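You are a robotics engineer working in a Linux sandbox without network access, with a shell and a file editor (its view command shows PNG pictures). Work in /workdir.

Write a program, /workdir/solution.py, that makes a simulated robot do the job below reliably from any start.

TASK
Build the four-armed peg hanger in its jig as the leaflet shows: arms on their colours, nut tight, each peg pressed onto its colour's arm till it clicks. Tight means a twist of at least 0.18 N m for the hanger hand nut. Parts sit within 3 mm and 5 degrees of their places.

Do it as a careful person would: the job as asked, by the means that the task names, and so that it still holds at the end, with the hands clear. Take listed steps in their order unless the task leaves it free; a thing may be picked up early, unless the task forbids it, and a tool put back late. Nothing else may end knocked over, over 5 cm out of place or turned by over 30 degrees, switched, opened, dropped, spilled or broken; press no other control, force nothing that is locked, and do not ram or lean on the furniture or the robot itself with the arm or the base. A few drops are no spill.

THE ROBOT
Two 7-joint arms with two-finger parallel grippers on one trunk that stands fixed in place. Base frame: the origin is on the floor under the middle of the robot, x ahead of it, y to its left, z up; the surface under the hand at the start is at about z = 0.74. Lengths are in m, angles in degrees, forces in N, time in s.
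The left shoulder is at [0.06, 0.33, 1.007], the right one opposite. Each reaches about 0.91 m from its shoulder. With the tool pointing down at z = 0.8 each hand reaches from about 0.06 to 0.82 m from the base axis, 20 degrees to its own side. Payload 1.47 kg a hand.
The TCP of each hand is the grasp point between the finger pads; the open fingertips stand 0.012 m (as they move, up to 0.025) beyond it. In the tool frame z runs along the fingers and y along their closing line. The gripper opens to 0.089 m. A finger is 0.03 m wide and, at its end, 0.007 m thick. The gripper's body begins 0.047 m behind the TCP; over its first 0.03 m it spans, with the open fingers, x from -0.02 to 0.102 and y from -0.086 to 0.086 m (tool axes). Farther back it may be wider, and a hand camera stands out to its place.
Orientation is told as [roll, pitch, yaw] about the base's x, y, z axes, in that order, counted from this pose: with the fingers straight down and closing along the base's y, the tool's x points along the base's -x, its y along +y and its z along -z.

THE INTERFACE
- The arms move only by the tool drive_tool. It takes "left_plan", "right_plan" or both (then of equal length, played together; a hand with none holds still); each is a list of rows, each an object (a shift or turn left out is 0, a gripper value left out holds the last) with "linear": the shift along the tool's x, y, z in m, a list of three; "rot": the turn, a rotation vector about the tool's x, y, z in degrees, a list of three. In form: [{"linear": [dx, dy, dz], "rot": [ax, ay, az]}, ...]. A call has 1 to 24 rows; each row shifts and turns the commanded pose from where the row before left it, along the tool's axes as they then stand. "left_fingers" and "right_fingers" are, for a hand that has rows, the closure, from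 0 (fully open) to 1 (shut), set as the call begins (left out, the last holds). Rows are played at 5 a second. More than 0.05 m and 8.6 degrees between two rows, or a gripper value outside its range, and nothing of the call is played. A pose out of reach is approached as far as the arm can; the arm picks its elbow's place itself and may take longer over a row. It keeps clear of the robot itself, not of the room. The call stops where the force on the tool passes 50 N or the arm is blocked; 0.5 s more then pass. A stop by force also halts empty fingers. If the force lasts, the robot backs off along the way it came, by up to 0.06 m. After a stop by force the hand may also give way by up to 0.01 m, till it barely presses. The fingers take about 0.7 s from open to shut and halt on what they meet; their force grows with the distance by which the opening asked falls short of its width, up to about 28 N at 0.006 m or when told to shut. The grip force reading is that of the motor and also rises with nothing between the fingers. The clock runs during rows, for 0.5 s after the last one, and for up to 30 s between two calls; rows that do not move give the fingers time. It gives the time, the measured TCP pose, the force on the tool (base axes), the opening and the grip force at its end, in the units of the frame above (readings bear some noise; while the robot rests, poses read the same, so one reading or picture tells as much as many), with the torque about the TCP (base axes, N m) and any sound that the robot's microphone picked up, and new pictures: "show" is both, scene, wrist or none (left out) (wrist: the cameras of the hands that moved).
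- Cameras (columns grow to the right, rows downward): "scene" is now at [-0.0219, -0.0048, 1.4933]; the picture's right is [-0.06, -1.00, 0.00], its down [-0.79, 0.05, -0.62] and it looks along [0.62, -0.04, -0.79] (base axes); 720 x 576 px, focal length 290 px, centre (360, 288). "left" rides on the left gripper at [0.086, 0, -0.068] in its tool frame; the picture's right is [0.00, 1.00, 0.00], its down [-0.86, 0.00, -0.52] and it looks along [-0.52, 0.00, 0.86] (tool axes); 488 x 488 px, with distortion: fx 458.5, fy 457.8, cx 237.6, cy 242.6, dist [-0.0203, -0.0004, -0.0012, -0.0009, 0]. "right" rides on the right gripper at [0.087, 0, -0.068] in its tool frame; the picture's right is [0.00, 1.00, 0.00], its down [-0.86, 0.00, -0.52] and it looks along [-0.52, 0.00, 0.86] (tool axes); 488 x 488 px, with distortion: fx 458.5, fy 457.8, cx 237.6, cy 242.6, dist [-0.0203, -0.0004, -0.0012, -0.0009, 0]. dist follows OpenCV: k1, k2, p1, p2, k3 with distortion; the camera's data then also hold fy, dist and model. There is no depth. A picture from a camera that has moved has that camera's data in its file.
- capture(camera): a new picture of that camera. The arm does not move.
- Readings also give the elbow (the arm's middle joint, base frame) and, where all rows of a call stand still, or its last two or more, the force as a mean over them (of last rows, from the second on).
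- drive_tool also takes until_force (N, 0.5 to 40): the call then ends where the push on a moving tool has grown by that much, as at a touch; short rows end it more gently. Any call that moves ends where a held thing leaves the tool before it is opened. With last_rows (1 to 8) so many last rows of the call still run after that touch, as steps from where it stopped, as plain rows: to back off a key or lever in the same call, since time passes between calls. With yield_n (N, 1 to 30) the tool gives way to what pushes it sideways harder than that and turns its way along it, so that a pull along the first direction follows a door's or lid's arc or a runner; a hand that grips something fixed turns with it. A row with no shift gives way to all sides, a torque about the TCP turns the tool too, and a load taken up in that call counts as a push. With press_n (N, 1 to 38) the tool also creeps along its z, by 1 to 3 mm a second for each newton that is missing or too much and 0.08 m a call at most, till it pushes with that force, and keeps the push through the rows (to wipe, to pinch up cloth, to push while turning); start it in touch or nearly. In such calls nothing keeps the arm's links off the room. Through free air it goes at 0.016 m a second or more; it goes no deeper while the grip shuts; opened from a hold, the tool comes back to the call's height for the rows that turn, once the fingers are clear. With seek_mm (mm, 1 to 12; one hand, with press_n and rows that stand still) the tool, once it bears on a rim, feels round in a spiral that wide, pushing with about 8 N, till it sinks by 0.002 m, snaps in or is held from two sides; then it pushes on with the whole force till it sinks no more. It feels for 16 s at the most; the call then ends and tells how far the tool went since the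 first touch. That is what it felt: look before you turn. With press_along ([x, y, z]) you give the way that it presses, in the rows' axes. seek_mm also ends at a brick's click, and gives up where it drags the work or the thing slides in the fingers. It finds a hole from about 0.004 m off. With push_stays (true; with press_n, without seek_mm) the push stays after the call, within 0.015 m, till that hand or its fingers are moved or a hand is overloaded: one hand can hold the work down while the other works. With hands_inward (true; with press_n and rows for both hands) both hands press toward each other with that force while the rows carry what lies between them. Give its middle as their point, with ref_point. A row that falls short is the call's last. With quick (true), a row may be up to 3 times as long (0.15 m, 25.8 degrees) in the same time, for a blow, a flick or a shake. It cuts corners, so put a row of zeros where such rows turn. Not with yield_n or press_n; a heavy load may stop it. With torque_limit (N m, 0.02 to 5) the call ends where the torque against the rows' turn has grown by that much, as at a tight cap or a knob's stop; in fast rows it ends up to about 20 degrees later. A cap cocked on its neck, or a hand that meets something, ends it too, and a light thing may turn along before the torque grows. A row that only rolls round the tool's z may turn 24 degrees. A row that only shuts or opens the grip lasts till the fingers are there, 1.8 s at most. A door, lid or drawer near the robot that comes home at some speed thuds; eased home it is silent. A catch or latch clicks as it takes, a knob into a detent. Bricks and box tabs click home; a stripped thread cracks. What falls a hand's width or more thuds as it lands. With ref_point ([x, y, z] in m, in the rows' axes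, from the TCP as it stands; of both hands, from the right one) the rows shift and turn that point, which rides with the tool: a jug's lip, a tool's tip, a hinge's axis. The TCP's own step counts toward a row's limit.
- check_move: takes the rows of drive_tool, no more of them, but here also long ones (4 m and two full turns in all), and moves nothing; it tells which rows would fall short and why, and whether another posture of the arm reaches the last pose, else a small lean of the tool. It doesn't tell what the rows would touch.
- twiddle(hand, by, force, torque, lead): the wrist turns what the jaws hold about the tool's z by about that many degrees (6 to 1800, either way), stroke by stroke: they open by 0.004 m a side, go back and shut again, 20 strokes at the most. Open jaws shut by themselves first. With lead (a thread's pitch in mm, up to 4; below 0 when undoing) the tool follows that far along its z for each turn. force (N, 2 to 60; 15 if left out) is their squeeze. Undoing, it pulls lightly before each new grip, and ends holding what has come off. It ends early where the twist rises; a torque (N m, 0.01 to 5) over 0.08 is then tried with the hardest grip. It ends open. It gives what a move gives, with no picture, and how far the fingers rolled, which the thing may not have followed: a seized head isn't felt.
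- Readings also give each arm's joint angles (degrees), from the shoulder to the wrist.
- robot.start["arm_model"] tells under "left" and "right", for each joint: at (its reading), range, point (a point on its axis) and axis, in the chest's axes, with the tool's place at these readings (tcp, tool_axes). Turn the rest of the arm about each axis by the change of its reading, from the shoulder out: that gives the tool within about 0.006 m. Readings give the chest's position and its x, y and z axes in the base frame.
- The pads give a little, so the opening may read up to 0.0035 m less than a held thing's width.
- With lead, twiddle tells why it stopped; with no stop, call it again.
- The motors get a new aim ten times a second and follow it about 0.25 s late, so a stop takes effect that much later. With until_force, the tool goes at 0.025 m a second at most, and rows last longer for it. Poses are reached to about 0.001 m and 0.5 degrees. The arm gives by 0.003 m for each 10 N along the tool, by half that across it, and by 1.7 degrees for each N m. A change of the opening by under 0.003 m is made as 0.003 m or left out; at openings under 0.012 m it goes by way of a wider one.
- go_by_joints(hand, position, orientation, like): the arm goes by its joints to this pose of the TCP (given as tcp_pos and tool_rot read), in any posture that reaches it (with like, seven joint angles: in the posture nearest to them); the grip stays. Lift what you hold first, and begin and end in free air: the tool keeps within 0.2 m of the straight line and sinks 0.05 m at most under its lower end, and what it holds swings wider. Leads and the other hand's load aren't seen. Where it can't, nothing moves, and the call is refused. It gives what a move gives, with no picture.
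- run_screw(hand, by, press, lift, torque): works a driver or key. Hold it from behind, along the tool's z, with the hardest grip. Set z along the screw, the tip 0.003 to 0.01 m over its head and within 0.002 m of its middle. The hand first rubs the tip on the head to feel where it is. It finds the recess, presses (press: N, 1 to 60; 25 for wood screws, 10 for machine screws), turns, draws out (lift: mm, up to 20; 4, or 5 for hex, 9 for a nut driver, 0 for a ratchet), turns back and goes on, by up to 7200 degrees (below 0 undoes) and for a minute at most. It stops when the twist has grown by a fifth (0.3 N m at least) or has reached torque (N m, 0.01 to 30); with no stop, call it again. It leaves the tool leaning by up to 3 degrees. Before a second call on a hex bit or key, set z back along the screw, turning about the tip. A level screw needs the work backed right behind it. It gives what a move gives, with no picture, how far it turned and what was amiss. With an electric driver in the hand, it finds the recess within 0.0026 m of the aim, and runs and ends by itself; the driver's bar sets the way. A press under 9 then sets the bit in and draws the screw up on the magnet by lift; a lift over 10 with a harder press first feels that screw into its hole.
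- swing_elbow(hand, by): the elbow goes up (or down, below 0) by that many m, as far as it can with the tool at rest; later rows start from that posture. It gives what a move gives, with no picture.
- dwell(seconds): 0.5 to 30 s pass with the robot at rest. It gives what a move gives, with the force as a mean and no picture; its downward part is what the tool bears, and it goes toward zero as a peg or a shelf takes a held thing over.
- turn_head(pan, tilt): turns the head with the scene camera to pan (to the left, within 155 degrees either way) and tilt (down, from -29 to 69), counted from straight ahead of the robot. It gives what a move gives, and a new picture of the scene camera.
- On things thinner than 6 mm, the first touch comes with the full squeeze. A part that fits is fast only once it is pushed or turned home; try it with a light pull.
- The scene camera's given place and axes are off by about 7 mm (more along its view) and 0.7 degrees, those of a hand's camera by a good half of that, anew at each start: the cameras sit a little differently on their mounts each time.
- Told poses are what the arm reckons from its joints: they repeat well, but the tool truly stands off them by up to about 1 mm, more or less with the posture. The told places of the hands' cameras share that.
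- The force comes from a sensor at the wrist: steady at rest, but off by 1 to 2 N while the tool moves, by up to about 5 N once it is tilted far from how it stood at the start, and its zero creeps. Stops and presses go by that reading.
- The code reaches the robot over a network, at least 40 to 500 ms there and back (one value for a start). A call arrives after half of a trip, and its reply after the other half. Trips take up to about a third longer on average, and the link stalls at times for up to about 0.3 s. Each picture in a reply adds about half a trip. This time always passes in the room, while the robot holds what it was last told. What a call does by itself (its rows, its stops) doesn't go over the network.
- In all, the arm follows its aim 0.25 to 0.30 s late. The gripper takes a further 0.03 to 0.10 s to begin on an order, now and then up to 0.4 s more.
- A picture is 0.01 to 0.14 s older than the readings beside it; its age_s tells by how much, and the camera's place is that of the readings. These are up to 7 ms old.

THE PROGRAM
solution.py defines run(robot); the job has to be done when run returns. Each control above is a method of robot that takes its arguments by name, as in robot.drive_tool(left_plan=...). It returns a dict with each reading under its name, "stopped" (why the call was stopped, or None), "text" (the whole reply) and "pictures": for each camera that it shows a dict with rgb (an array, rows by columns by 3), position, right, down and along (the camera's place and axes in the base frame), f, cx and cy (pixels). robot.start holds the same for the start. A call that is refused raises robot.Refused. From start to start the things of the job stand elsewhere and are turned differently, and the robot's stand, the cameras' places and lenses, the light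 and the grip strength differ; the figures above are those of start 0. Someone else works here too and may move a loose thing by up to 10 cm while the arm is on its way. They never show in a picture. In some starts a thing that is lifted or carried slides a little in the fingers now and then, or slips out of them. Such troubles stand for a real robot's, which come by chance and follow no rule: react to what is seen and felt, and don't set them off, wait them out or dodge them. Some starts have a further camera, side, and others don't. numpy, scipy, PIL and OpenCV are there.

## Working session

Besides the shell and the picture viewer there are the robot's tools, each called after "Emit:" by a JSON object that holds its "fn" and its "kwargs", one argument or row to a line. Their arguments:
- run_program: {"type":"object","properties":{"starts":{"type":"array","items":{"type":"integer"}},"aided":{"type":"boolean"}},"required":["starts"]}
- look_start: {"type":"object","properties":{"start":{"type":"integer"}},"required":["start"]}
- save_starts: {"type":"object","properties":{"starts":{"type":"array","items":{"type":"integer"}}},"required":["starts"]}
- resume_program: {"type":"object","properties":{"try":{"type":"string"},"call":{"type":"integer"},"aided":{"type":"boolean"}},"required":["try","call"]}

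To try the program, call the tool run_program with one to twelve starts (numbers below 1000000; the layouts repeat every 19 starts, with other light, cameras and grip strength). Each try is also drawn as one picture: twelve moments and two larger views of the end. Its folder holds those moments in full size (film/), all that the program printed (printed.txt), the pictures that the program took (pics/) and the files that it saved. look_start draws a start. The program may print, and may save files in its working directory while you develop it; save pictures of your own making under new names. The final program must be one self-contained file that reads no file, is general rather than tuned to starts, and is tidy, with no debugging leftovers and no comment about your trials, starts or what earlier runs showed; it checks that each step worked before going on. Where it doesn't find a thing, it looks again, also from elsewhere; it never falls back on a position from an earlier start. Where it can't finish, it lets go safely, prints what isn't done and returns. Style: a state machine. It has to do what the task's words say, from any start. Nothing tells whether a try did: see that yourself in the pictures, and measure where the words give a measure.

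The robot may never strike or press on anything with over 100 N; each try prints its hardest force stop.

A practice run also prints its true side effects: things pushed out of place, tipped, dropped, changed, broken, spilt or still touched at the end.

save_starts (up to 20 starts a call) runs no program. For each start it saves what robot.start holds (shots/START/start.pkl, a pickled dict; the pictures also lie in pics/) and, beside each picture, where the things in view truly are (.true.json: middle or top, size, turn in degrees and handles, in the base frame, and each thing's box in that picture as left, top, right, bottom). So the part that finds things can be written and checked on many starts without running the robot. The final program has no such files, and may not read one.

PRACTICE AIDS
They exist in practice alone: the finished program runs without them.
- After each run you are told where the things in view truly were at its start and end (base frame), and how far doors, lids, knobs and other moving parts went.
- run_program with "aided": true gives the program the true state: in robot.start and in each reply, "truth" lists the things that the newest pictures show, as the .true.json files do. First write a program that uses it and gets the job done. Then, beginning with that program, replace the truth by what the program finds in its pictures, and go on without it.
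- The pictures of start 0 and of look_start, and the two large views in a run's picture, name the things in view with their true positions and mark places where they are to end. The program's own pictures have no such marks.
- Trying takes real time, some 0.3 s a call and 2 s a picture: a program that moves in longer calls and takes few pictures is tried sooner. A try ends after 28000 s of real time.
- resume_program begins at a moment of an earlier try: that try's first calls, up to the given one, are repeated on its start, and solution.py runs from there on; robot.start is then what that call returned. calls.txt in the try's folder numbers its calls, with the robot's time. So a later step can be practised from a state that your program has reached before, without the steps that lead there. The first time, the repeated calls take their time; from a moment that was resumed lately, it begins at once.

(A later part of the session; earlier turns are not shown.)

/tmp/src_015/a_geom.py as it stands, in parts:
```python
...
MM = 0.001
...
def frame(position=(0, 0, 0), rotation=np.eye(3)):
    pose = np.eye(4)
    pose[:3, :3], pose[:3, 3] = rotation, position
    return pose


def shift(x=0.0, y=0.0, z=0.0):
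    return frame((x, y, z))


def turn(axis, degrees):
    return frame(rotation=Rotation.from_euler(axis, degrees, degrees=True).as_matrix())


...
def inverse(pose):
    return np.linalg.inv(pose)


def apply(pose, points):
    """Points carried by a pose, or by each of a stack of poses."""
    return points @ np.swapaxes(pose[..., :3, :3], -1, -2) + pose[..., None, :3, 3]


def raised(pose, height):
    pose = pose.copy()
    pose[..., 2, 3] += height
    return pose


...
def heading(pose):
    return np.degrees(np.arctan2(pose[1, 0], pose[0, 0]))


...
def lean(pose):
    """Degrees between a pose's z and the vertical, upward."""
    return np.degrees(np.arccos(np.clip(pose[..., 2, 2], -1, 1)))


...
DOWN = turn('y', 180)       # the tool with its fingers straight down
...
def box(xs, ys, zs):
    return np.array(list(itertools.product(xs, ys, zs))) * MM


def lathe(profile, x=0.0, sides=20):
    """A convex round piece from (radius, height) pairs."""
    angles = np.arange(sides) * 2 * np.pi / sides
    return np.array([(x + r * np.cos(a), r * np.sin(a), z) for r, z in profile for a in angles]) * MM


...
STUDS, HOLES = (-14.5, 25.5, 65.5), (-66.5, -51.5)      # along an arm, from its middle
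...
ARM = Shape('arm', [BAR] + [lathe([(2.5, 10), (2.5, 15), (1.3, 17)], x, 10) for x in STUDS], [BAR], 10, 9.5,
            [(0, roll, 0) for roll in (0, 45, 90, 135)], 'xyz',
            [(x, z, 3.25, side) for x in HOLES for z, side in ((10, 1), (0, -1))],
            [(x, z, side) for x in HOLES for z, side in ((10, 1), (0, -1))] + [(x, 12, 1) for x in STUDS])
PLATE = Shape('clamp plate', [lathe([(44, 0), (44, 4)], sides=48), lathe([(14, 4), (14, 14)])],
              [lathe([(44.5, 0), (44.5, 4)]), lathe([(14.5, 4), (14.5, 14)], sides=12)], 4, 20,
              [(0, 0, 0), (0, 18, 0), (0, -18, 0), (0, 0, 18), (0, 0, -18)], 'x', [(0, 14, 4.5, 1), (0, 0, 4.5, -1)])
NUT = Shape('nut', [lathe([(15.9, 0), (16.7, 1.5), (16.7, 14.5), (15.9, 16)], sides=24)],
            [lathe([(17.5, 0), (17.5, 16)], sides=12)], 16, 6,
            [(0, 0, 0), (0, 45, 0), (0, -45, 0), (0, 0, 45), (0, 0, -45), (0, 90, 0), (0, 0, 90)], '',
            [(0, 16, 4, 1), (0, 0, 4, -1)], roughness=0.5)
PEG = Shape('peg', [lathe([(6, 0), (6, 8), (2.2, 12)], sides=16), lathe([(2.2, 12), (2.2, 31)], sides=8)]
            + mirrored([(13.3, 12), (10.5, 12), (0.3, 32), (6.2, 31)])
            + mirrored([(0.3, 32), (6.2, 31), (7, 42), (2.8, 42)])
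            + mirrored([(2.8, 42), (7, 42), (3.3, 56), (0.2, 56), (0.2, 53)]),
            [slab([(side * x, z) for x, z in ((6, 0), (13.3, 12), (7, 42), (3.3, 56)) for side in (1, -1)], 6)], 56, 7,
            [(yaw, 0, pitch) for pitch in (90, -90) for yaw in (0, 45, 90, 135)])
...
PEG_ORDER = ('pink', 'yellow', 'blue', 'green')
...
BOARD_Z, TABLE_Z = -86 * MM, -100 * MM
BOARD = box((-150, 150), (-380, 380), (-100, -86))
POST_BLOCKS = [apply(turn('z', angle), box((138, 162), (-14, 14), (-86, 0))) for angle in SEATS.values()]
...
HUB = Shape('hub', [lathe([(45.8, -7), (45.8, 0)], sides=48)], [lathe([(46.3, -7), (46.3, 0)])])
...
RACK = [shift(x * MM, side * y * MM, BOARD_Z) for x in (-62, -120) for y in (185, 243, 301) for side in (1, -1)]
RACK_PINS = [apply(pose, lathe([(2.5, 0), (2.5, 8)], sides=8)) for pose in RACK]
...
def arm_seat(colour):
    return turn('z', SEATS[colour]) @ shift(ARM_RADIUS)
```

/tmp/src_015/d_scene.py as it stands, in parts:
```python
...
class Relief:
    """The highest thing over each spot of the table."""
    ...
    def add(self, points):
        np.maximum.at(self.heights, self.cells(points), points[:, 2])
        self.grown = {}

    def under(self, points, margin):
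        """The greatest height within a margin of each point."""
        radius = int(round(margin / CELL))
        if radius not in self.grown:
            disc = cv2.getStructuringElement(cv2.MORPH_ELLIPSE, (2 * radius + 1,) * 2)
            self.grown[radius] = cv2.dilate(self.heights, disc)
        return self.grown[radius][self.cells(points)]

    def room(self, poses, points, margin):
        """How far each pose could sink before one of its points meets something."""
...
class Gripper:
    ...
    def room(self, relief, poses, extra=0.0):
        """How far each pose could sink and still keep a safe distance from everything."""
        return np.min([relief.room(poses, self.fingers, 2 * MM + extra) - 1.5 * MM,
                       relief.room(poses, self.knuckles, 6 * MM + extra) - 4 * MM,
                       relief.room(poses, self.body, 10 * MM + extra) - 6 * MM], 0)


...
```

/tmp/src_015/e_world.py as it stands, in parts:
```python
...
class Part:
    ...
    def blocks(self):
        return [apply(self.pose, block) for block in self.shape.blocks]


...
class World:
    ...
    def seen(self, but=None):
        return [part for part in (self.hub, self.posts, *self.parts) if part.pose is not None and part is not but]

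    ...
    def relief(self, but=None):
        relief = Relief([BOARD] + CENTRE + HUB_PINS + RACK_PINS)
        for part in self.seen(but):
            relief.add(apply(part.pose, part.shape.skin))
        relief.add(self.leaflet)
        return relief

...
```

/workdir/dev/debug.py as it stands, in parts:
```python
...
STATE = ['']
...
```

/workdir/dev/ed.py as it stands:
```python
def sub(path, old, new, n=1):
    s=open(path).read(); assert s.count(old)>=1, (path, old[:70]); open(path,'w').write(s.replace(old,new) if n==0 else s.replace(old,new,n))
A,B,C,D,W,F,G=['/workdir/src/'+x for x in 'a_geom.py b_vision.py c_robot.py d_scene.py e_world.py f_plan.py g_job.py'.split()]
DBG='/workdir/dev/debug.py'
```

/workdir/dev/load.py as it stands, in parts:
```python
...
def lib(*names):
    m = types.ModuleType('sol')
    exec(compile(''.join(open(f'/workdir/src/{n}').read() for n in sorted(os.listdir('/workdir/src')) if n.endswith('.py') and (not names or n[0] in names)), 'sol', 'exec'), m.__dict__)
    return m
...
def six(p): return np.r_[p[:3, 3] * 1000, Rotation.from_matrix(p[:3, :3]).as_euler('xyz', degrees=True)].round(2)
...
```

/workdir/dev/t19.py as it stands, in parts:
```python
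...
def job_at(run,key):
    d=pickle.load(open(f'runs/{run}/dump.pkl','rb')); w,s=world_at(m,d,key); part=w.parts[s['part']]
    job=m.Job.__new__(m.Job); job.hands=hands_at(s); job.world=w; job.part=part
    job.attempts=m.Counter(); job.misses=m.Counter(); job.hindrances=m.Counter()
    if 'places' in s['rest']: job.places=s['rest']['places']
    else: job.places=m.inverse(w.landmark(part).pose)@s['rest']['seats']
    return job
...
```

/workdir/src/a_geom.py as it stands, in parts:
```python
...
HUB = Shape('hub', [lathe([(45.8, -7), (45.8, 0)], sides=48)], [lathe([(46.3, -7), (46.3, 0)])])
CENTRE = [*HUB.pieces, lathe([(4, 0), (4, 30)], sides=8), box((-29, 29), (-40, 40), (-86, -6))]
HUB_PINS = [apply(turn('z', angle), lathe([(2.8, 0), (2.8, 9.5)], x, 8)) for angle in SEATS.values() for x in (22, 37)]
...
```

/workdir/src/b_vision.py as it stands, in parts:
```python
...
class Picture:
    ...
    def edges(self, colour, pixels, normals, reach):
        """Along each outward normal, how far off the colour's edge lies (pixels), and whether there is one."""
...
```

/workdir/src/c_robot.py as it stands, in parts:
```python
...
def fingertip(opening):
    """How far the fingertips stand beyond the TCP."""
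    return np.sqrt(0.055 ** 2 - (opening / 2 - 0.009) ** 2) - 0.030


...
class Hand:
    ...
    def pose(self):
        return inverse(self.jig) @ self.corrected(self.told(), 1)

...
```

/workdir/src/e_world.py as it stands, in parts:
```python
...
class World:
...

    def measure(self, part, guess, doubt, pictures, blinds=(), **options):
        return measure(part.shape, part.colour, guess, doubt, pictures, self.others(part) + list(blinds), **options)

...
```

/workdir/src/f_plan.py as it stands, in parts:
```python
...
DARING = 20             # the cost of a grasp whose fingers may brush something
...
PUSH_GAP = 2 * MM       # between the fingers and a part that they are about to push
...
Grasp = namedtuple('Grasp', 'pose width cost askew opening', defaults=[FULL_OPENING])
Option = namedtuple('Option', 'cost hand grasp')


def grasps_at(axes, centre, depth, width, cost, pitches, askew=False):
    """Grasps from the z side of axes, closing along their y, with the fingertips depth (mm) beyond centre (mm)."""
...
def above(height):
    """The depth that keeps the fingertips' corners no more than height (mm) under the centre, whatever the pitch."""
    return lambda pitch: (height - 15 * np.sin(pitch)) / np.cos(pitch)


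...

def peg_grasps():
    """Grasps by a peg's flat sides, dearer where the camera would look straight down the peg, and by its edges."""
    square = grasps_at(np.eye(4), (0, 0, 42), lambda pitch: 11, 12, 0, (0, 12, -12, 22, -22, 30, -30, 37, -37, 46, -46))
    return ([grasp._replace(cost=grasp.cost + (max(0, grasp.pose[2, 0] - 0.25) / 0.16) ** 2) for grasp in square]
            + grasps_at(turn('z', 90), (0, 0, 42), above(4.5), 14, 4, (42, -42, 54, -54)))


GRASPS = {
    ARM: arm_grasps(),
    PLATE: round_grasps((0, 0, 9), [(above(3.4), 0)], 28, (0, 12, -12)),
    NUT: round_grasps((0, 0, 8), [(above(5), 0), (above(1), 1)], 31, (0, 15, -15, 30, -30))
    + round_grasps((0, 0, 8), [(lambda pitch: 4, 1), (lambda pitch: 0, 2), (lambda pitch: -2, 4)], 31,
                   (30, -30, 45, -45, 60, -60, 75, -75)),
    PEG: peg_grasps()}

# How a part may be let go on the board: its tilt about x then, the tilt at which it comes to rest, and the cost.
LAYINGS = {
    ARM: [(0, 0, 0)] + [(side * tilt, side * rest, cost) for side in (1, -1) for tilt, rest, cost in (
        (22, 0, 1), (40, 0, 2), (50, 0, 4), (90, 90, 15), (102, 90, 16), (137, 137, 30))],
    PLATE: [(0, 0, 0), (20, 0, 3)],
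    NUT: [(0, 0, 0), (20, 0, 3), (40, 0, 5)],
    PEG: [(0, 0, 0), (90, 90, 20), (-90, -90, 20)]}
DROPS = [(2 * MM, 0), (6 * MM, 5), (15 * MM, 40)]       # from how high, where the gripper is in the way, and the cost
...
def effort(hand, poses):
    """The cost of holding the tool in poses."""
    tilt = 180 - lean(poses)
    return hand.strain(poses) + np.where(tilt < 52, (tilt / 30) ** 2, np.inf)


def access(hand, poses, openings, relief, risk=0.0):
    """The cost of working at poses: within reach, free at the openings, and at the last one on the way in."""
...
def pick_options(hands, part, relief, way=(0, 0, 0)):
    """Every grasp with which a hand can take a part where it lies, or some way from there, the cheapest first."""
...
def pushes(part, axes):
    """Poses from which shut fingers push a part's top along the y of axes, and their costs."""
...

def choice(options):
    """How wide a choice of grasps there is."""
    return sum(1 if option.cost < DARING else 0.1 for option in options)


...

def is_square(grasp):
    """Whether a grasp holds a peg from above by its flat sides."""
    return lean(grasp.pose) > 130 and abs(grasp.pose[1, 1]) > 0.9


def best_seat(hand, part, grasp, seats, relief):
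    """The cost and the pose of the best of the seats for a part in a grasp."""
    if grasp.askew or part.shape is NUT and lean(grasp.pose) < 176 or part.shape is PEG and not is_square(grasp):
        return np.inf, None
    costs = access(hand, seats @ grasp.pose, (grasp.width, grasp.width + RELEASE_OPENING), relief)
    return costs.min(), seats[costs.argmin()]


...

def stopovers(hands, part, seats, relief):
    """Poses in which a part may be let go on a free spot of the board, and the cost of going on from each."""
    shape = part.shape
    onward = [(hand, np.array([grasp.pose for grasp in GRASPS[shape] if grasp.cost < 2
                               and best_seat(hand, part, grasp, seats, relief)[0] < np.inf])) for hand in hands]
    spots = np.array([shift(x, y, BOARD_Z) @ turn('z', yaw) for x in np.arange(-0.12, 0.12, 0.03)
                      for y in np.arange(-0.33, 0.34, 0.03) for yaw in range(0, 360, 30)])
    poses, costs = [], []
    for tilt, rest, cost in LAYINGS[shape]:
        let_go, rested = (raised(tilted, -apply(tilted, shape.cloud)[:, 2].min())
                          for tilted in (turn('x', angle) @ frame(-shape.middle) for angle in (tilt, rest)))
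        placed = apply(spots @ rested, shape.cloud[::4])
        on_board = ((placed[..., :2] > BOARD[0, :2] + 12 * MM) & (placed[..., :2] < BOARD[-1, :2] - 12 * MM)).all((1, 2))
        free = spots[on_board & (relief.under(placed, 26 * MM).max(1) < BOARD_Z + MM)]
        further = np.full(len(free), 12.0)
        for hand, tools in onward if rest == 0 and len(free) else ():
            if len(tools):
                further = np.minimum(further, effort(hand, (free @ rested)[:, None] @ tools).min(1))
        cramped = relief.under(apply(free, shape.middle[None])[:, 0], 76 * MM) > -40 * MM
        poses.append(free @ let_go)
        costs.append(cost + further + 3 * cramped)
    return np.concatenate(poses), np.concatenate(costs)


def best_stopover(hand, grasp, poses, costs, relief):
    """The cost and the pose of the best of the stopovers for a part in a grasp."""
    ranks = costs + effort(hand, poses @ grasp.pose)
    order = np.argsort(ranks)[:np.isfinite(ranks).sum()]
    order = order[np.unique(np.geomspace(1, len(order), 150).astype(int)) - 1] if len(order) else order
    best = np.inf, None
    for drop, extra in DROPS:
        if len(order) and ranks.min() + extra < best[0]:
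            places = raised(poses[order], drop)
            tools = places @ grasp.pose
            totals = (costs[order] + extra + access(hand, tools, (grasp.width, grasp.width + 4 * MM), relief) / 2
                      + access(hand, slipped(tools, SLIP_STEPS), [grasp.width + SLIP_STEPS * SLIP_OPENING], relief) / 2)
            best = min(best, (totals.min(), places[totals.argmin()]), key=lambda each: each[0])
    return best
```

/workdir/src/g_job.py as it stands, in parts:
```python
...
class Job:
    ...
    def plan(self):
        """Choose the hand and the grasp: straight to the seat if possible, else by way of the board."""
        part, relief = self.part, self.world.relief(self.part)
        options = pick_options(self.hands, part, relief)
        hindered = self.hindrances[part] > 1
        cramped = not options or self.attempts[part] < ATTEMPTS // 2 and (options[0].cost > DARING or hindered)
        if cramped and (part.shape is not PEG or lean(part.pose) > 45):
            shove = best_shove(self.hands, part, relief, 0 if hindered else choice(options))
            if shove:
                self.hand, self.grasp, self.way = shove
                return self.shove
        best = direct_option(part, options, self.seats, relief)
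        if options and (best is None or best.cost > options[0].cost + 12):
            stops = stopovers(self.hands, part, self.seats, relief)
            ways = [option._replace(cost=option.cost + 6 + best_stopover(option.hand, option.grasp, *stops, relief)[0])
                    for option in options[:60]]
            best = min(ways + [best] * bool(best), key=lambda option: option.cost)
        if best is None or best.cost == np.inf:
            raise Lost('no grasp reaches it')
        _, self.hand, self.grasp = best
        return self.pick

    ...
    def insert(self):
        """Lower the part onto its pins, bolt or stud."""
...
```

View /workdir/runs/021_start75/film.png

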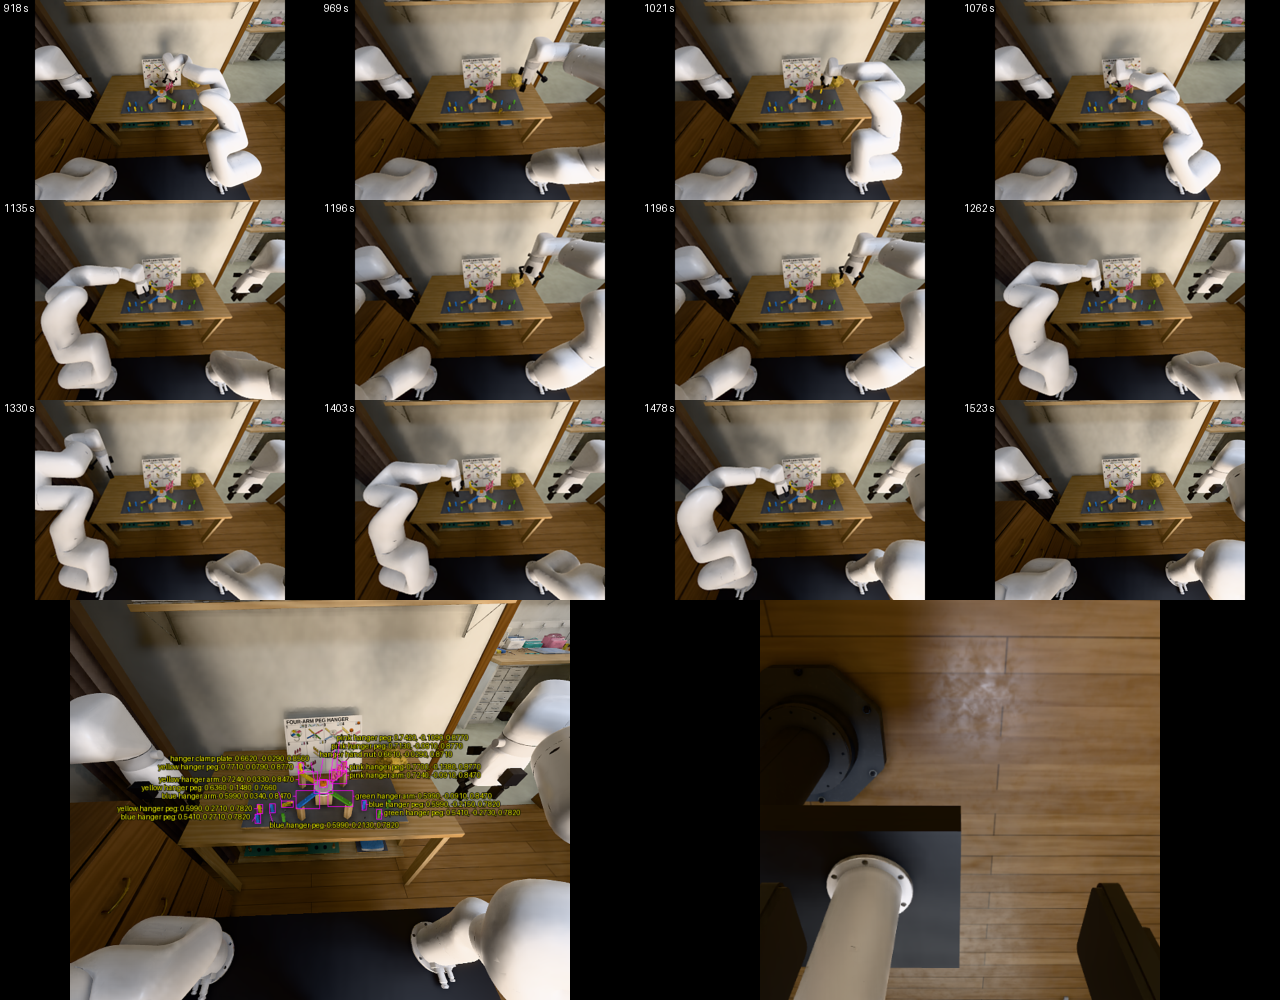

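```bash
cd /workdir && for f in runs/0*/log.txt; do n=$(grep -c "STATE pick" $f); d=$(grep -c "TROUBLE Dropped" $f); [ $n -gt 0 ] && echo -n "$(basename $(dirname $f)):$n/$d "; done; echo; grep -B3 "TROUBLE Dropped" runs/0*/log.txt | cut -c1-260 | head -60
```

```text
008_start1:6/0 008_start2:7/0 009_start20:18/2 009_start21:18/0 009_start22:5/0 009_start26:4/0 009_start28:3/0 009_start29:3/0 009_start33:19/0 009_start37:15/0 010_start21:2/0 011_start21:2/0 013_start21:12/0 015_start39:18/0 015_start41:20/0 015_start45:14/0 015_start47:19/0 015_start48:15/0 015_start56:15/0 016_start45:3/0 017_start48:15/0 018_start48:3/0 019_start50:19/0 019_start53:18/0 019_start54:18/0 019_start64:22/1 019_start67:23/0 019_start75:23/1 020_start75:9/0 021_start75:4/0 
runs/009_start20/log.txt-    #229 t382.4 l 2 fingers=1.0 [0.6691, 0.2723, 0.7857] F [0.0, 0.1, 0.0] T [-0.01, -0.03, 0.0] w 0.0262 28.0 
runs/009_start20/log.txt-    #230 t383.8 l 3 l_force=12 [0.6691, 0.2723, 0.7995] F [-0.2, 0.1, -0.7] T [0.0, -0.02, -0.01] w 0.0262 27.7 
runs/009_start20/log.txt-    #231 t385.1 l 2  [0.6693, 0.2721, 0.8201] F [-0.2, 0.1, -0.3] T [0.0, -0.03, 0.01] w 0.0 21.1 stopped in row 2 (left hand): the held thing left the tool; the commanded pose is now the measured one
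runs/009_start20/log.txt:TROUBLE Dropped it left the fingers
--
runs/009_start20/log.txt-  grasp right [  0.41  -0.17  27.8  180.     0.06  -0.01] skew 0 w 0.031 cpu 0.1
runs/009_start20/log.txt-STATE deliver #289 orange nut
runs/009_start20/log.txt-    #290 t483.6 r 12  [0.5185, -0.1398, 0.9002] F [0.0, -0.8, -0.2] T [0.1, 0.01, 0.0] w 0.0 20.4 stopped in row 10 (right hand): the held thing left the tool; the commanded pose is now the measured one
runs/009_start20/log.txt:TROUBLE Dropped it left the fingers
--
runs/019_start64/log.txt-  grasp right [ -0.36  -0.05  56.03 179.99  -0.4   -0.01] askew False w 0.012 0.026 cpu 0.2
runs/019_start64/log.txt-STATE deliver #528 pink peg
runs/019_start64/log.txt-    #529 t1058.3 r 8  [0.45, -0.1561, 0.9098]  F [-0.2, 0.0, -0.4] T [0.05, -0.04, 0.01] w 0.0 22.3 stopped in row 6 (right hand): the held thing left the tool; the commanded pose is now the measured one
runs/019_start64/log.txt:TROUBLE Dropped it left the fingers
--
runs/019_start75/log.txt-  grasp left [ -21.67    0.06   29.31  180.     14.07 -180.  ] askew False w 0.018 0.032 cpu 0.1
runs/019_start75/log.txt-STATE deliver #169 yellow arm
runs/019_start75/log.txt-    #170 t295.8 l 11  [0.7024, 0.0704, 0.9143]  F [0.4, 0.1, 0.0] T [0.04, 0.04, 0.04] w 0.0 22.6 heard: thud | stopped in row 7 (left hand): the held thing left the tool; the commanded pose is now the measured one
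runs/019_start75/log.txt:TROUBLE Dropped it left the fingers
```

```bash
cd /workdir && cp -r src /tmp/src_021 && python3 - <<'E'
import sys; sys.path.insert(0,'dev')
from ed import *
s=open(F).read()
a=s.index('def peg_grasps'); b=s.index('GRASPS = {')
s=s[:a]+'''def peg_grasps():
    """Grasps by a peg's flat sides, dearer where the camera would look straight down the peg, and by its edges.

    Those from across it or from its foot serve only to move one that has fallen over.
    """
    def either_way(*pitches):
        return sorted({side * pitch for pitch in pitches for side in (1, -1)})

    found = grasps_at(np.eye(4), (0, 0, 42), lambda pitch: 11, 12, 0, either_way(0, 12, 22, 30, 37, 46))
    found = [grasp._replace(cost=grasp.cost + (max(0, grasp.pose[2, 0] - 0.25) / 0.16) ** 2) for grasp in found]
    found += grasps_at(turn('z', 90), (0, 0, 42), above(4.5), 14, 4, either_way(42, 54))
    for side in (90, -90):
        for height, roll in itertools.product((8, 22, 42), (0, 20, -20)):
            axes = turn('y', side) @ turn('x', roll)
            found += grasps_at(axes, (0, 0, height), above(4), 12 + abs(roll) / 3, 6 + abs(roll) / 5, either_way(0, 15, 30, 42))
        for (height, width), roll in itertools.product(((46, 14), (10, 26)), (0, 20, -20)):
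            axes = turn('z', 90) @ turn('y', side) @ turn('x', roll)
            found += grasps_at(axes, (0, 0, height), above(3.5), width, 6 + abs(roll) / 5, either_way(0, 15, 30, 42))
    return found


'''+s[b:]
open(F,'w').write(s)
E
python3 - <<'E'
import sys; sys.path.insert(0,'/workdir/dev')
from load import *
m=lib()
print(len(m.GRASPS[m.PEG]))
for g in m.GRASPS[m.PEG][22:44]: print(six(g.pose), round(g.cost,2), g.width, round(float(m.lean(g.pose))), m.is_square(g))
E
```

```text
450
[  -0.    -30.71   64.31 -180.     54.    -90.  ] 6.38 0.014 126 False
[ -0.   -21.69  66.09 180.    42.   -90.  ] 5.44 0.014 138 False
[   0.     21.69   66.09 -180.    -42.    -90.  ] 5.44 0.014 138 False
[   0.     30.71   64.31 -180.    -54.    -90.  ] 6.38 0.014 126 False
[  -0.    -30.71   64.31 -180.    -54.     90.  ] 6.38 0.014 126 False
[  -0.    -21.69   66.09 -180.    -42.     90.  ] 5.44 0.014 138 False
[  0.    21.69  66.09 180.    42.    90.  ] 5.44 0.014 138 False
[  0.    30.71  64.31 180.    54.    90.  ] 6.38 0.014 126 False
[ 24.55   0.    30.11 180.   -48.   180.  ] 7.44 0.012 132 True
[ 25.08   0.    22.48 180.   -60.   180.  ] 6.73 0.012 120 False
[ 23.95   0.    14.42 180.   -75.   180.  ] 6.18 0.012 105 False
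[ 20.92   0.     8.     0.   -90.     0.  ] 6.0 0.012 90 False
[ 23.95   0.     1.58   0.   -75.     0.  ] 6.18 0.012 75 False
[ 25.08   0.    -6.48   0.   -60.     0.  ] 6.73 0.012 60 False
[ 24.55   0.   -14.11   0.   -48.     0.  ] 7.44 0.012 48 False
[ 24.55  -0.    30.11 180.    48.     0.  ] 7.44 0.012 132 True
[ 25.08  -0.    22.48 180.    60.    -0.  ] 6.73 0.012 120 False
[ 23.95  -0.    14.42 180.    75.    -0.  ] 6.18 0.012 105 False
[ 20.92  -0.     8.   180.    90.     0.  ] 6.0 0.012 90 False
[  23.95   -0.      1.58    0.     75.   -180.  ] 6.18 0.012 75 False
[ 25.08  -0.    -6.48   0.    60.   180.  ] 6.73 0.012 60 False
[ 24.55  -0.   -14.11   0.    48.   180.  ] 7.44 0.012 48 False<sys>:0: UserWarning: Gimbal lock detected. Setting third angle to zero since it is not possible to uniquely determine all angles.
```

```bash
cd /workdir && python3 - <<'E'
import sys; sys.path.insert(0,'dev')
from ed import *
s=open(F).read()
a=s.index('    for side in (90, -90):\n        for height, roll'); b=s.index('GRASPS = {')
s=s[:a]+'''    for side, (yaw, height, width) in itertools.product((90, -90), ((0, 8, 12), (0, 24, 12), (0, 42, 12), (90, 10, 26), (90, 46, 14))):
        found += grasps_at(turn('z', yaw) @ turn('y', side), (0, 0, height), above(3.7), width, 6, either_way(0, 14, 26, 38))
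    return found


'''+s[b:]
a=s.index('# How a part may be let go'); b=s.index('DROPS = ')
s=s[:a]+'''# How a part may be let go on the board: an axis, its tilt about that then, the tilt at which it rests, and the cost.
LAYINGS = {
    ARM: [('x', 0, 0, 0)] + [('x', side * tilt, side * rest, cost) for side in (1, -1) for tilt, rest, cost in (
        (22, 0, 1), (40, 0, 2), (50, 0, 4), (90, 90, 15), (102, 90, 16), (137, 137, 30))],
    PLATE: [('x', 0, 0, 0), ('x', 20, 0, 3)],
    NUT: [('x', 0, 0, 0), ('x', 20, 0, 3), ('x', 40, 0, 5)],
    PEG: [('x', 0, 0, 0)] + [(axis, side * tilt, side * tilt, 20) for side in (1, -1) for axis, tilt in (('x', 90), ('y', 95))]}
'''+s[b:]
a=s.index('def stopovers'); b=s.index('def best_stopover')
s=s[:a]+'''def stopovers(hands, part, seats, relief):
    """Poses in which a part may be let go on a free spot of the board, and the cost of going on from each.

    From there it is to go to its seat or, if it is a peg that lies down, to be stood up.
    """
    shape = part.shape
    seating = [(hand, np.array([grasp.pose for grasp in GRASPS[shape] if grasp.cost < 2
                                and best_seat(hand, part, grasp, seats, relief)[0] < np.inf])) for hand in hands]
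    raising = [(hand, np.array([grasp.pose for grasp in GRASPS[shape] if shape is PEG and 130 < lean(grasp.pose) < 145]))
               for hand in hands]
    spots = np.array([shift(x, y, BOARD_Z) @ turn('z', yaw) for x in np.arange(-0.12, 0.12, 0.03)
                      for y in np.arange(-0.33, 0.34, 0.03) for yaw in range(0, 360, 30)])
    poses, costs = [], []
    for axis, tilt, rest, cost in LAYINGS[shape]:
        let_go, rested = (raised(tilted, -apply(tilted, shape.cloud)[:, 2].min())
                          for tilted in (turn(axis, angle) @ frame(-shape.middle) for angle in (tilt, rest)))
        placed = apply(spots @ rested, shape.cloud[::4])
        on_board = ((placed[..., :2] > BOARD[0, :2] + 12 * MM) & (placed[..., :2] < BOARD[-1, :2] - 12 * MM)).all((1, 2))
        free = spots[on_board & (relief.under(placed, 26 * MM).max(1) < BOARD_Z + MM)]
        further = np.full(len(free), 12.0)
        for hand, grasps in raising if rest else seating:
            if len(grasps) and len(free):
                tools = (free @ rested)[:, None] @ grasps
                handiest = tools[np.arange(len(free)), effort(hand, tools).argmin(1)]
                further = np.minimum(further, access(hand, handiest, [28 * MM], relief) if rest else effort(hand, handiest))
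        cramped = relief.under(apply(free, shape.middle[None])[:, 0], 76 * MM) > -40 * MM
        poses.append(free @ let_go)
        costs.append(cost + further + 3 * cramped)
    return np.concatenate(poses), np.concatenate(costs)


'''+s[b:]
open(F,'w').write(s)
E
cat > dev/t34.py <<'E'
import sys,warnings; sys.path.insert(0,'dev'); warnings.simplefilter('ignore')
from t19 import *
def rest_on(part,pose,z=m.BOARD_Z): return m.raised(pose,z-m.apply(pose,part.shape.cloud)[:,2].min())
def solve_chain(job,verbose=False):
    w,part=job.world,job.part; out=[]
    job.attempts=m.Counter()
    for i in range(7):
        t=time.time()
        try: st=job.plan()
        except m.Trouble as e: return out+['NOGRASP']
        if st==job.shove:
            out.append(f'shove{round(np.linalg.norm(job.way)*1e3)}'); part.pose=m.frame(job.way)@part.pose; job.attempts[part]+=1; continue
        g=job.grasp; tool=part.pose@g.pose
        out.append(f'{job.hand.name[0]}{round(180-m.lean(g.pose))}/t{round(180-m.lean(tool))}/w{round(g.width*1e3)}+{round((g.opening-g.width)*1e3)}')
        part.pose=None; relief=w.relief()
        c,seat=m.best_seat(job.hand,part,g,job.seats,relief)
        if c<np.inf: return out+['SEAT']
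        c,pose=m.best_stopover(job.hand,g,*m.stopovers(job.hands,part,job.seats,relief),relief)
        if c==np.inf: return out+['NOPLACE']
        out.append(f'lay{round(float(m.lean(pose)))}'+(f'({round(time.time()-t)}s)' if verbose else ''))
        if part.shape is not m.PEG:
            roll=six(pose)[3]; rest=min(m.LAYINGS[part.shape],key=lambda l:abs(l[1]-roll))[2]
            mid=m.apply(pose,part.shape.middle[None])[0]; pose=m.shift(*mid[:2],0)@m.turn('z',m.heading(pose))@m.turn('x',rest)@m.frame(-part.shape.middle)
        part.pose=rest_on(part,pose); job.attempts[part]+=1
    return out+['LOOP']
if __name__=='__main__':
    job=job_at('021_start75',(640,'plan')); print(solve_chain(job,True))
E
python3 dev/t34.py
```

```text
['l90/t5/w12+14', 'lay95(2s)', 'l52/t43/w12+14', 'lay0(2s)', 'l30/t30/w12+14', 'SEAT']
```

```bash
cd /workdir && cat > dev/t35.py <<'E'
import sys; sys.path.insert(0,'dev')
from t34 import *
seed=int(sys.argv[1]); N=int(sys.argv[2]); rng=np.random.default_rng(seed)
def sample(job):
    w,part=job.world,job.part
    solid=m.Relief([m.BOARD]+m.POST_BLOCKS+[m.box((-29,29),(-40,40),(-86,-6))]+[b for p in w.pegs if p is not part and p.seat is None for b in p.blocks()])
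    while True:
        a=m.RACK[rng.integers(12)][:2,3]; b=(m.arm_seat(m.PEG_ORDER[rng.integers(4)])@m.shift(m.STUDS[rng.integers(3)]*MM))[:2,3]
        xy=a+(b-a)*rng.uniform(0,1)+rng.normal(0,0.025,2)
        if abs(xy[0])>0.135: continue
        tilt=m.turn('x',90) if rng.random()<0.65 else m.turn('y',95)
        pose=rest_on(part,m.shift(*xy)@m.turn('z',rng.uniform(0,360))@tilt@m.frame(-m.PEG.middle))
        if solid.room(pose,m.PEG.cloud,0)[0]>-1*MM: return pose,xy
for i in range(N):
    job=job_at('021_start75',(640,'plan'))
    dx,dy=[(.411,-.03),(.511,-.08),(.561,.02),(.611,-.03),(.511,.02),(.661,-.03)][i%6]
    for h in job.hands: h.jig=m.shift(dx-h.jig[0,3],dy-h.jig[1,3])@h.jig
    job.part.pose,xy=sample(job); p=job.part.pose; t=time.time()
    r=solve_chain(job)
    print(seed,i,dx,(xy*1e3).round(),'head',round(np.degrees(np.arctan2(p[1,2],p[0,2]))),'flat' if abs(p[2,1])>.9 else 'edge',' '.join(r),round(time.time()-t),flush=True)
E
(OMP_NUM_THREADS=1 python3 dev/t35.py 1 40 > /tmp/a.txt & OMP_NUM_THREADS=1 python3 dev/t35.py 2 40 > /tmp/b.txt; wait); cat /tmp/a.txt /tmp/b.txt | grep -c SEAT; cat /tmp/a.txt /tmp/b.txt | grep -v SEAT; cat /tmp/a.txt | grep SEAT | head -24
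```

```text
32
1 0 0.411 [ -2. -91.] head 29 flat NOGRASP 1
1 2 0.561 [ -64. -134.] head -170 flat NOGRASP 1
1 3 0.611 [85. 41.] head -68 flat NOGRASP 0
1 4 0.511 [-104.  263.] head 69 edge l104/t9/w12+14 lay95 l90/t5/w12+14 lay95 l90/t5/w12+14 lay95 l90/t5/w12+14 lay95 l90/t5/w12+14 lay95 l90/t5/w12+14 lay95 l90/t5/w12+14 lay95 LOOP 14
1 5 0.661 [ 45. -79.] head 152 flat NOGRASP 0
1 6 0.411 [-83. 148.] head -52 flat NOGRASP 1
1 9 0.611 [ 50. 156.] head -87 edge l90/t5/w12+14 lay95 l90/t5/w12+14 lay95 l90/t5/w12+14 lay95 l90/t5/w12+14 lay95 l90/t5/w12+14 lay95 l90/t5/w12+14 lay95 l90/t5/w12+14 lay95 LOOP 12
1 10 0.511 [-103.   54.] head 86 flat NOGRASP 0
1 11 0.661 [-20.  54.] head -171 edge NOGRASP 0
1 12 0.411 [-32. -72.] head 45 edge NOGRASP 0
1 13 0.511 [  -4. -116.] head 47 flat NOGRASP 1
1 14 0.561 [  2. -87.] head 19 flat NOGRASP 1
1 15 0.611 [-38. 179.] head -133 edge l90/t5/w12+14 lay95 l90/t5/w12+14 lay95 l90/t5/w12+14 lay95 l90/t5/w12+14 lay95 l90/t5/w12+14 lay95 l90/t5/w12+14 lay95 l90/t5/w12+14 lay95 LOOP 12
1 18 0.411 [-120.  147.] head -21 flat NOGRASP 1
1 19 0.511 [-61. 200.] head -142 edge l64/t31/w12+5 lay95 l90/t5/w12+14 lay95 l90/t5/w12+14 lay95 l90/t5/w12+14 lay95 l90/t5/w12+14 lay95 l90/t5/w12+14 lay95 l90/t5/w12+14 lay95 LOOP 13
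1 21 0.611 [-36. 156.] head -82 flat l116/t26/w14+14 lay90 l90/t0/w14+14 lay90 l90/t0/w14+14 lay90 l90/t0/w14+14 lay90 l90/t0/w14+14 lay90 l90/t0/w14+14 lay90 l90/t0/w14+14 lay90 LOOP 7
1 22 0.511 [-79. 283.] head 132 flat NOGRASP 0
1 23 0.661 [ 43. -91.] head 59 edge r116/t21/w12+14 lay95 r90/t5/w12+14 lay95 r90/t5/w12+14 lay95 r90/t5/w12+14 lay95 r90/t5/w12+14 lay95 r90/t5/w12+14 lay95 r90/t5/w12+14 lay95 LOOP 10
1 28 0.511 [ -36. -161.] head -160 flat l90/t0/w26+14 lay90 l90/t0/w14+14 lay90 l90/t0/w14+14 lay90 l90/t0/w14+14 lay90 l90/t0/w14+14 lay90 l90/t0/w14+14 lay90 l90/t0/w14+14 lay90 LOOP 7
1 29 0.661 [ -32. -168.] head 88 flat r90/t0/w14+14 lay90 r90/t0/w14+14 lay90 r90/t0/w14+14 lay90 r90/t0/w14+14 lay90 r90/t0/w14+14 lay90 r90/t0/w14+14 lay90 r90/t0/w14+14 lay90 LOOP 6
1 30 0.411 [-90. 154.] head -121 flat l116/t26/w26+5 lay90 l90/t0/w26+14 lay90 l90/t0/w26+14 lay90 l90/t0/w26+14 lay90 l90/t0/w26+14 lay90 l90/t0/w26+14 lay90 l90/t0/w26+14 lay90 LOOP 8
1 32 0.561 [ 15. 105.] head -27 edge shove16 r116/t21/w12+5 lay95 r90/t5/w12+14 lay95 r90/t5/w12+14 lay95 r90/t5/w12+14 lay95 r90/t5/w12+14 lay95 r90/t5/w12+14 lay95 LOOP 8
1 34 0.511 [ -67. -138.] head -102 flat NOGRASP 1
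1 35 0.661 [ 46. -80.] head -7 edge NOGRASP 0
1 37 0.511 [  21. -202.] head -157 flat r90/t0/w26+14 lay90 r90/t0/w14+14 lay90 r90/t0/w14+14 lay90 r90/t0/w14+14 lay90 r90/t0/w14+14 lay90 r90/t0/w14+14 lay90 r90/t0/w14+14 lay90 LOOP 8
1 38 0.561 [-26. 195.] head 10 flat l90/t0/w14+14 lay90 l90/t0/w14+14 lay90 l90/t0/w14+14 lay90 l90/t0/w14+14 lay90 l90/t0/w14+14 lay90 l90/t0/w14+14 lay90 l90/t0/w14+14 lay90 LOOP 7
2 1 0.511 [-99. 143.] head -23 flat NOGRASP 1
2 3 0.611 [ 35. 152.] head -140 flat l90/t0/w14+14 lay90 l90/t0/w14+14 lay90 l90/t0/w14+14 lay90 l90/t0/w14+14 lay90 l90/t0/w14+14 lay90 l90/t0/w14+14 lay90 l90/t0/w14+14 lay90 LOOP 8
2 4 0.511 [  6. 116.] head 122 edge l90/t5/w12+14 lay95 l90/t5/w12+14 lay95 l90/t5/w12+14 lay95 l90/t5/w12+14 lay95 l90/t5/w12+14 lay95 l90/t5/w12+14 lay95 l90/t5/w12+14 lay95 LOOP 9
2 5 0.661 [-54.  93.] head -147 edge l116/t21/w12+14 lay95 l90/t5/w12+14 lay95 l90/t5/w12+14 lay95 l90/t5/w12+14 lay95 l90/t5/w12+14 lay95 l90/t5/w12+14 lay95 l90/t5/w12+14 lay95 LOOP 10
2 7 0.511 [   7. -113.] head 133 flat NOGRASP 1
2 8 0.561 [-80.  69.] head 92 flat NOGRASP 0
2 9 0.611 [-84.  12.] head -116 flat NOGRASP 1
2 11 0.661 [-131. -317.] head 19 flat r90/t0/w26+14 lay90 r90/t0/w26+14 lay90 r90/t0/w26+14 lay90 r90/t0/w26+14 lay90 r90/t0/w26+14 lay90 r90/t0/w26+14 lay90 r90/t0/w26+14 lay90 LOOP 8
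2 12 0.411 [ -91. -210.] head -35 edge l104/t9/w12+14 lay95 l104/t9/w12+14 lay95 l104/t9/w12+14 lay95 l104/t9/w12+14 lay95 l104/t9/w12+14 lay95 l104/t9/w12+14 lay95 l104/t9/w12+14 lay95 LOOP 14
2 14 0.561 [-125.  -58.] head -102 flat NOGRASP 1
2 19 0.511 [-78. -38.] head 62 flat NOGRASP 0
2 20 0.561 [-33. 127.] head 154 flat NOGRASP 1
2 22 0.511 [-85. 227.] head -13 edge l90/t5/w12+9 lay95 l90/t5/w12+14 lay95 l90/t5/w12+14 lay95 l90/t5/w12+14 lay95 l90/t5/w12+14 lay95 l90/t5/w12+14 lay95 l90/t5/w12+14 lay95 LOOP 8
2 25 0.511 [-96.  48.] head -33 flat NOGRASP 1
2 28 0.511 [-1. 99.] head -128 flat NOGRASP 1
2 29 0.661 [-30. 143.] head 124 edge l76/t19/w12+9 lay95 l90/t5/w12+14 lay95 l90/t5/w12+14 lay95 l90/t5/w12+14 lay95 l90/t5/w12+14 lay95 l90/t5/w12+14 lay95 l90/t5/w12+14 lay95 LOOP 9
2 31 0.511 [-110.   12.] head 147 flat NOGRASP 1
2 32 0.561 [-56. 112.] head 85 flat l64/t26/w14+14 lay90 l90/t0/w14+14 lay90 l90/t0/w14+14 lay90 l90/t0/w14+14 lay90 l90/t0/w14+14 lay90 l90/t0/w14+14 lay90 l90/t0/w14+14 lay90 LOOP 7
2 33 0.611 [68. 40.] head -66 edge NOGRASP 0
2 35 0.661 [  14. -125.] head 154 flat r90/t0/w14+14 lay90 r90/t0/w14+14 lay90 r90/t0/w14+14 lay90 r90/t0/w14+14 lay90 r90/t0/w14+14 lay90 r90/t0/w14+14 lay90 r90/t0/w14+14 lay90 LOOP 6
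2 36 0.411 [-113.  152.] head -43 flat NOGRASP 0
2 39 0.611 [ -94. -263.] head -174 edge r128/t33/w12+14 lay95 r90/t5/w12+14 lay95 r90/t5/w12+14 lay95 r90/t5/w12+14 lay95 r90/t5/w12+14 lay95 r90/t5/w12+14 lay95 r90/t5/w12+14 lay95 LOOP 7
1 1 0.511 [  18. -180.] head -99 edge r52/t43/w12+14 lay0 r0/t0/w12+14 SEAT 2
1 7 0.511 [-43. 190.] head -138 flat l116/t26/w26+14 lay90 l90/t0/w14+14 lay90 l52/t38/w26+14 lay0 l0/t0/w12+14 SEAT 4
1 8 0.561 [  -7. -155.] head 12 flat r90/t0/w26+14 lay90 r52/t38/w26+14 lay0 r12/t12/w12+14 SEAT 3
1 16 0.511 [ -27. -266.] head -44 flat r52/t38/w14+14 lay0 r0/t0/w12+14 SEAT 1
1 17 0.661 [-76. 188.] head -103 flat shove16 l90/t0/w26+9 lay90 l90/t0/w14+14 lay90 l52/t38/w14+14 lay0 l30/t30/w12+14 SEAT 4
1 20 0.561 [  -5. -125.] head -83 flat r52/t38/w14+14 lay0 r12/t12/w12+14 SEAT 1
1 24 0.411 [ -49. -110.] head 108 flat r104/t14/w26+14 lay90 r52/t38/w14+14 lay0 r0/t0/w12+14 SEAT 3
1 25 0.511 [  1. 176.] head 165 edge l90/t5/w12+14 lay95 l52/t43/w12+14 lay0 l0/t0/w12+14 SEAT 3
1 26 0.561 [-112. -180.] head 54 flat l90/t0/w26+14 lay90 l52/t38/w26+14 lay0 l0/t0/w12+14 SEAT 2
1 27 0.611 [-133. -300.] head 117 flat r116/t26/w26+14 lay90 r90/t0/w14+14 lay90 r52/t38/w26+14 lay0 r12/t12/w12+14 SEAT 4
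1 31 0.511 [ -33. -163.] head 134 flat r116/t26/w26+9 lay90 r52/t38/w26+14 lay0 r0/t0/w12+14 SEAT 2
1 33 0.611 [-14. 124.] head 47 flat l52/t38/w14+14 lay0 l12/t12/w12+14 SEAT 1
1 36 0.411 [  31. -216.] head 82 flat r90/t0/w14+14 lay90 r52/t38/w14+14 lay0 r0/t0/w12+14 SEAT 4
1 39 0.611 [ -59. -228.] head 36 flat r76/t14/w26+5 lay90 r90/t0/w14+14 lay90 r52/t38/w26+14 lay0 r12/t12/w12+14 SEAT 4
```

```bash
cd /workdir && python3 - <<'E'
import sys; sys.path.insert(0,'dev')
from ed import *
sub(F,"130 < lean(grasp.pose) < 145","125 < lean(grasp.pose) < 145")
s=open(F).read()
a=s.index('def choice('); b=s.index('def is_square')
s=s[:a]+'''def drags(part):
    """Poses from which shut fingers come down on a part, at its middle or near an end, and their costs."""
    points = apply(part.pose, part.shape.cloud)
    middle = np.r_[points[:, :2].mean(0), points[:, 2].max() + PUSH_GAP]
    along = np.r_[np.linalg.svd((points - middle)[:, :2], full_matrices=False)[2][0], 0] * part.shape.size
    poses, costs = [], []
    for way, tilt, spin in itertools.product(range(0, 360, 20), (0, 18, 34, 48), range(0, 360, 90)):
        tool = turn('zyz'.upper(), (way, tilt, spin)) @ DOWN
        tips = apply(tool, box((-15, 15), (-7, 7), [fingertip(0) / MM]))
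        lowest = tips[tips[:, 2] < tips[:, 2].min() + MM].mean(0)
        for share in (0, 0.6, -0.6):
            poses.append(frame(middle + share * along - lowest) @ tool)
            costs.append(2 + 3 * abs(share))
    return np.array(poses), np.array(costs)


def choice(options):
    """How wide a choice of grasps there is."""
    return sum(1 if option.cost < DARING else 0.1 for option in options)


def best_shove(hands, part, relief, floor, present):
    """How to slide a part over the floor to where the choice of grasps is widest; None unless that beats the present one.

    The fingers push it from behind or, where they can't, drag it by its top.
    """
    best, most = None, 1.5 * present
    middle = shift(*apply(part.pose, part.shape.middle[None])[0, :2]) @ turn('z', heading(part.pose))
    for dragging, angles, distances in ((False, range(0, 360, 90), (3, 4.5, 6, 8, 11, 16, 26)),
                                        (True, range(0, 360, 30), (10, 20, 32, 46, 62, 80))):
        for angle in angles if best is None else ():
            axes = middle @ turn('z', angle)
            poses, costs = drags(part) if dragging else pushes(part, axes)
            totals = np.array([costs + access(hand, poses, [0], relief) for hand in hands])
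            for distance in np.multiply(distances, MM):
                way = axes[:3, 1] * distance
                for hand, row in zip(hands, totals):
                    left = np.flatnonzero(row < np.inf)
                    row[left] += access(hand, frame(way + PUSH_GAP * axes[:3, 1]) @ poses[left], [0], relief) / 4
                if totals.min() == np.inf or floor.room(frame(way) @ part.pose, part.shape.cloud, 2 * MM) < -3 * MM:
                    break
                count = choice(pick_options(hands, part, relief, way))
                if count > most:
                    side, index = np.unravel_index(totals.argmin(), totals.shape)
                    best, most = Shove(hands[side], Grasp(inverse(part.pose) @ poses[index], 0, 0, False, 0), way, dragging), count
    return best


'''+s[b:]
s=s.replace("Option = namedtuple('Option', 'cost hand grasp')\n","Option = namedtuple('Option', 'cost hand grasp')\nShove = namedtuple('Shove', 'hand grasp way dragging')      # grasp is where the shut fingers begin\n")
s=s.replace("'zyz'.upper()","'ZYZ'")
open(F,'w').write(s)
sub(W,'''    def measure(self, part''','''    def floor(self, but):
        """A relief of what is in the way of a part that slides over the table."""
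        loose = [block for part in self.seen(but) if part in self.parts and part.seat is None for block in part.blocks()]
        floor = Relief([BOARD, STAND] + POST_BLOCKS + RACK_PINS + loose)
        floor.add(self.leaflet)
        return floor

    def measure(self, part''')
sub(A,"CENTRE = [*HUB.pieces, lathe([(4, 0), (4, 30)], sides=8), box((-29, 29), (-40, 40), (-86, -6))]","STAND = box((-29, 29), (-40, 40), (-86, -6))\nCENTRE = [*HUB.pieces, lathe([(4, 0), (4, 30)], sides=8), STAND]")
sub(G,"best_shove(self.hands, part, relief, 0 if","best_shove(self.hands, part, relief, self.world.floor(part), 0 if")
sub(G,"self.hand, self.grasp, self.way = shove","self.hand, self.grasp, self.way, self.dragging = shove")
sub('/workdir/dev/t34.py',"out.append(f'shove{","out.append(f'{\"drag\" if job.dragging else \"push\"}{")
E
(OMP_NUM_THREADS=1 python3 dev/t35.py 1 40 > /tmp/a.txt & OMP_NUM_THREADS=1 python3 dev/t35.py 2 40 > /tmp/b.txt; wait); cat /tmp/a.txt /tmp/b.txt | grep -c SEAT; cat /tmp/a.txt /tmp/b.txt | grep -v SEAT; cat /tmp/a.txt | grep drag | head -24
```

```text
70
1 2 0.561 [ -64. -134.] head -170 flat drag62 r90/t0/w14+14 lay90 r90/t0/w14+14 lay90 r90/t0/w14+14 lay90 r90/t0/w14+14 lay90 r90/t0/w14+14 lay90 r90/t0/w14+14 lay90 LOOP 13
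1 3 0.611 [85. 41.] head -68 flat NOGRASP 1
1 8 0.561 [  -7. -155.] head 12 flat r90/t0/w26+14 lay90 r90/t0/w14+14 lay90 r90/t0/w14+14 lay90 r90/t0/w14+14 lay90 r90/t0/w14+14 lay90 r90/t0/w14+14 lay90 r90/t0/w14+14 lay90 LOOP 13
1 11 0.661 [-20.  54.] head -171 edge NOGRASP 1
1 14 0.561 [  2. -87.] head 19 flat drag80 r90/t0/w26+14 lay90 r90/t0/w14+14 lay90 r90/t0/w14+14 lay90 r90/t0/w14+14 lay90 r90/t0/w14+14 lay90 r90/t0/w14+14 lay90 LOOP 14
1 22 0.511 [-79. 283.] head 132 flat NOGRASP 1
2 8 0.561 [-80.  69.] head 92 flat NOGRASP 1
2 26 0.561 [ -67. -245.] head 176 flat r90/t0/w14+14 lay90 r90/t0/w14+14 lay90 r90/t0/w14+14 lay90 r90/t0/w14+14 lay90 r90/t0/w14+14 lay90 r90/t0/w14+14 lay90 r90/t0/w14+14 lay90 LOOP 14
2 33 0.611 [68. 40.] head -66 edge NOGRASP 1
2 38 0.561 [  67. -157.] head -31 flat push26 r76/t14/w14+14 lay90 r90/t0/w14+14 lay90 r90/t0/w14+14 lay90 r90/t0/w14+14 lay90 r90/t0/w14+14 lay90 r90/t0/w14+14 lay90 LOOP 11
1 0 0.411 [ -2. -91.] head 29 flat drag80 l90/t0/w14+14 lay90 l52/t38/w14+14 lay0 l0/t0/w12+14 SEAT 7
1 2 0.561 [ -64. -134.] head -170 flat drag62 r90/t0/w14+14 lay90 r90/t0/w14+14 lay90 r90/t0/w14+14 lay90 r90/t0/w14+14 lay90 r90/t0/w14+14 lay90 r90/t0/w14+14 lay90 LOOP 13
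1 5 0.661 [ 45. -79.] head 152 flat drag80 r76/t14/w14+14 lay90 r90/t0/w14+14 lay90 r52/t38/w14+14 lay0 r22/t22/w12+14 SEAT 5
1 6 0.411 [-83. 148.] head -52 flat drag62 l90/t0/w26+14 lay90 l52/t38/w14+14 lay0 l0/t0/w12+14 SEAT 5
1 10 0.511 [-103.   54.] head 86 flat drag80 l90/t0/w26+14 lay90 l52/t38/w14+14 lay0 l0/t0/w12+14 SEAT 7
1 12 0.411 [-32. -72.] head 45 edge drag80 l90/t5/w12+14 lay95 l52/t43/w12+14 lay0 l0/t0/w12+14 SEAT 7
1 13 0.511 [  -4. -116.] head 47 flat drag80 r90/t0/w14+14 lay90 r52/t38/w14+14 lay0 r0/t0/w12+14 SEAT 8
1 14 0.561 [  2. -87.] head 19 flat drag80 r90/t0/w26+14 lay90 r90/t0/w14+14 lay90 r90/t0/w14+14 lay90 r90/t0/w14+14 lay90 r90/t0/w14+14 lay90 r90/t0/w14+14 lay90 LOOP 14
1 18 0.411 [-120.  147.] head -21 flat drag80 r90/t0/w14+14 lay90 r52/t38/w14+14 lay0 r0/t0/w12+14 SEAT 7
1 30 0.411 [-90. 154.] head -121 flat drag62 l90/t0/w14+14 lay90 l52/t38/w14+14 lay0 l0/t0/w12+14 SEAT 6
1 32 0.561 [ 15. 105.] head -27 edge push16 push16 drag32 r104/t9/w12+14 lay95 r52/t43/w12+14 lay0 r12/t12/w12+14 SEAT 8
1 34 0.511 [ -67. -138.] head -102 flat drag80 r52/t38/w14+14 lay0 r0/t0/w12+14 SEAT 4
1 35 0.661 [ 46. -80.] head -7 edge drag80 r90/t5/w12+14 lay95 r52/t43/w12+14 lay0 r22/t22/w12+14 SEAT 5
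1 39 0.611 [ -59. -228.] head 36 flat drag80 r90/t0/w26+14 lay90 r52/t38/w14+14 lay0 r12/t12/w12+14 SEAT 6
```

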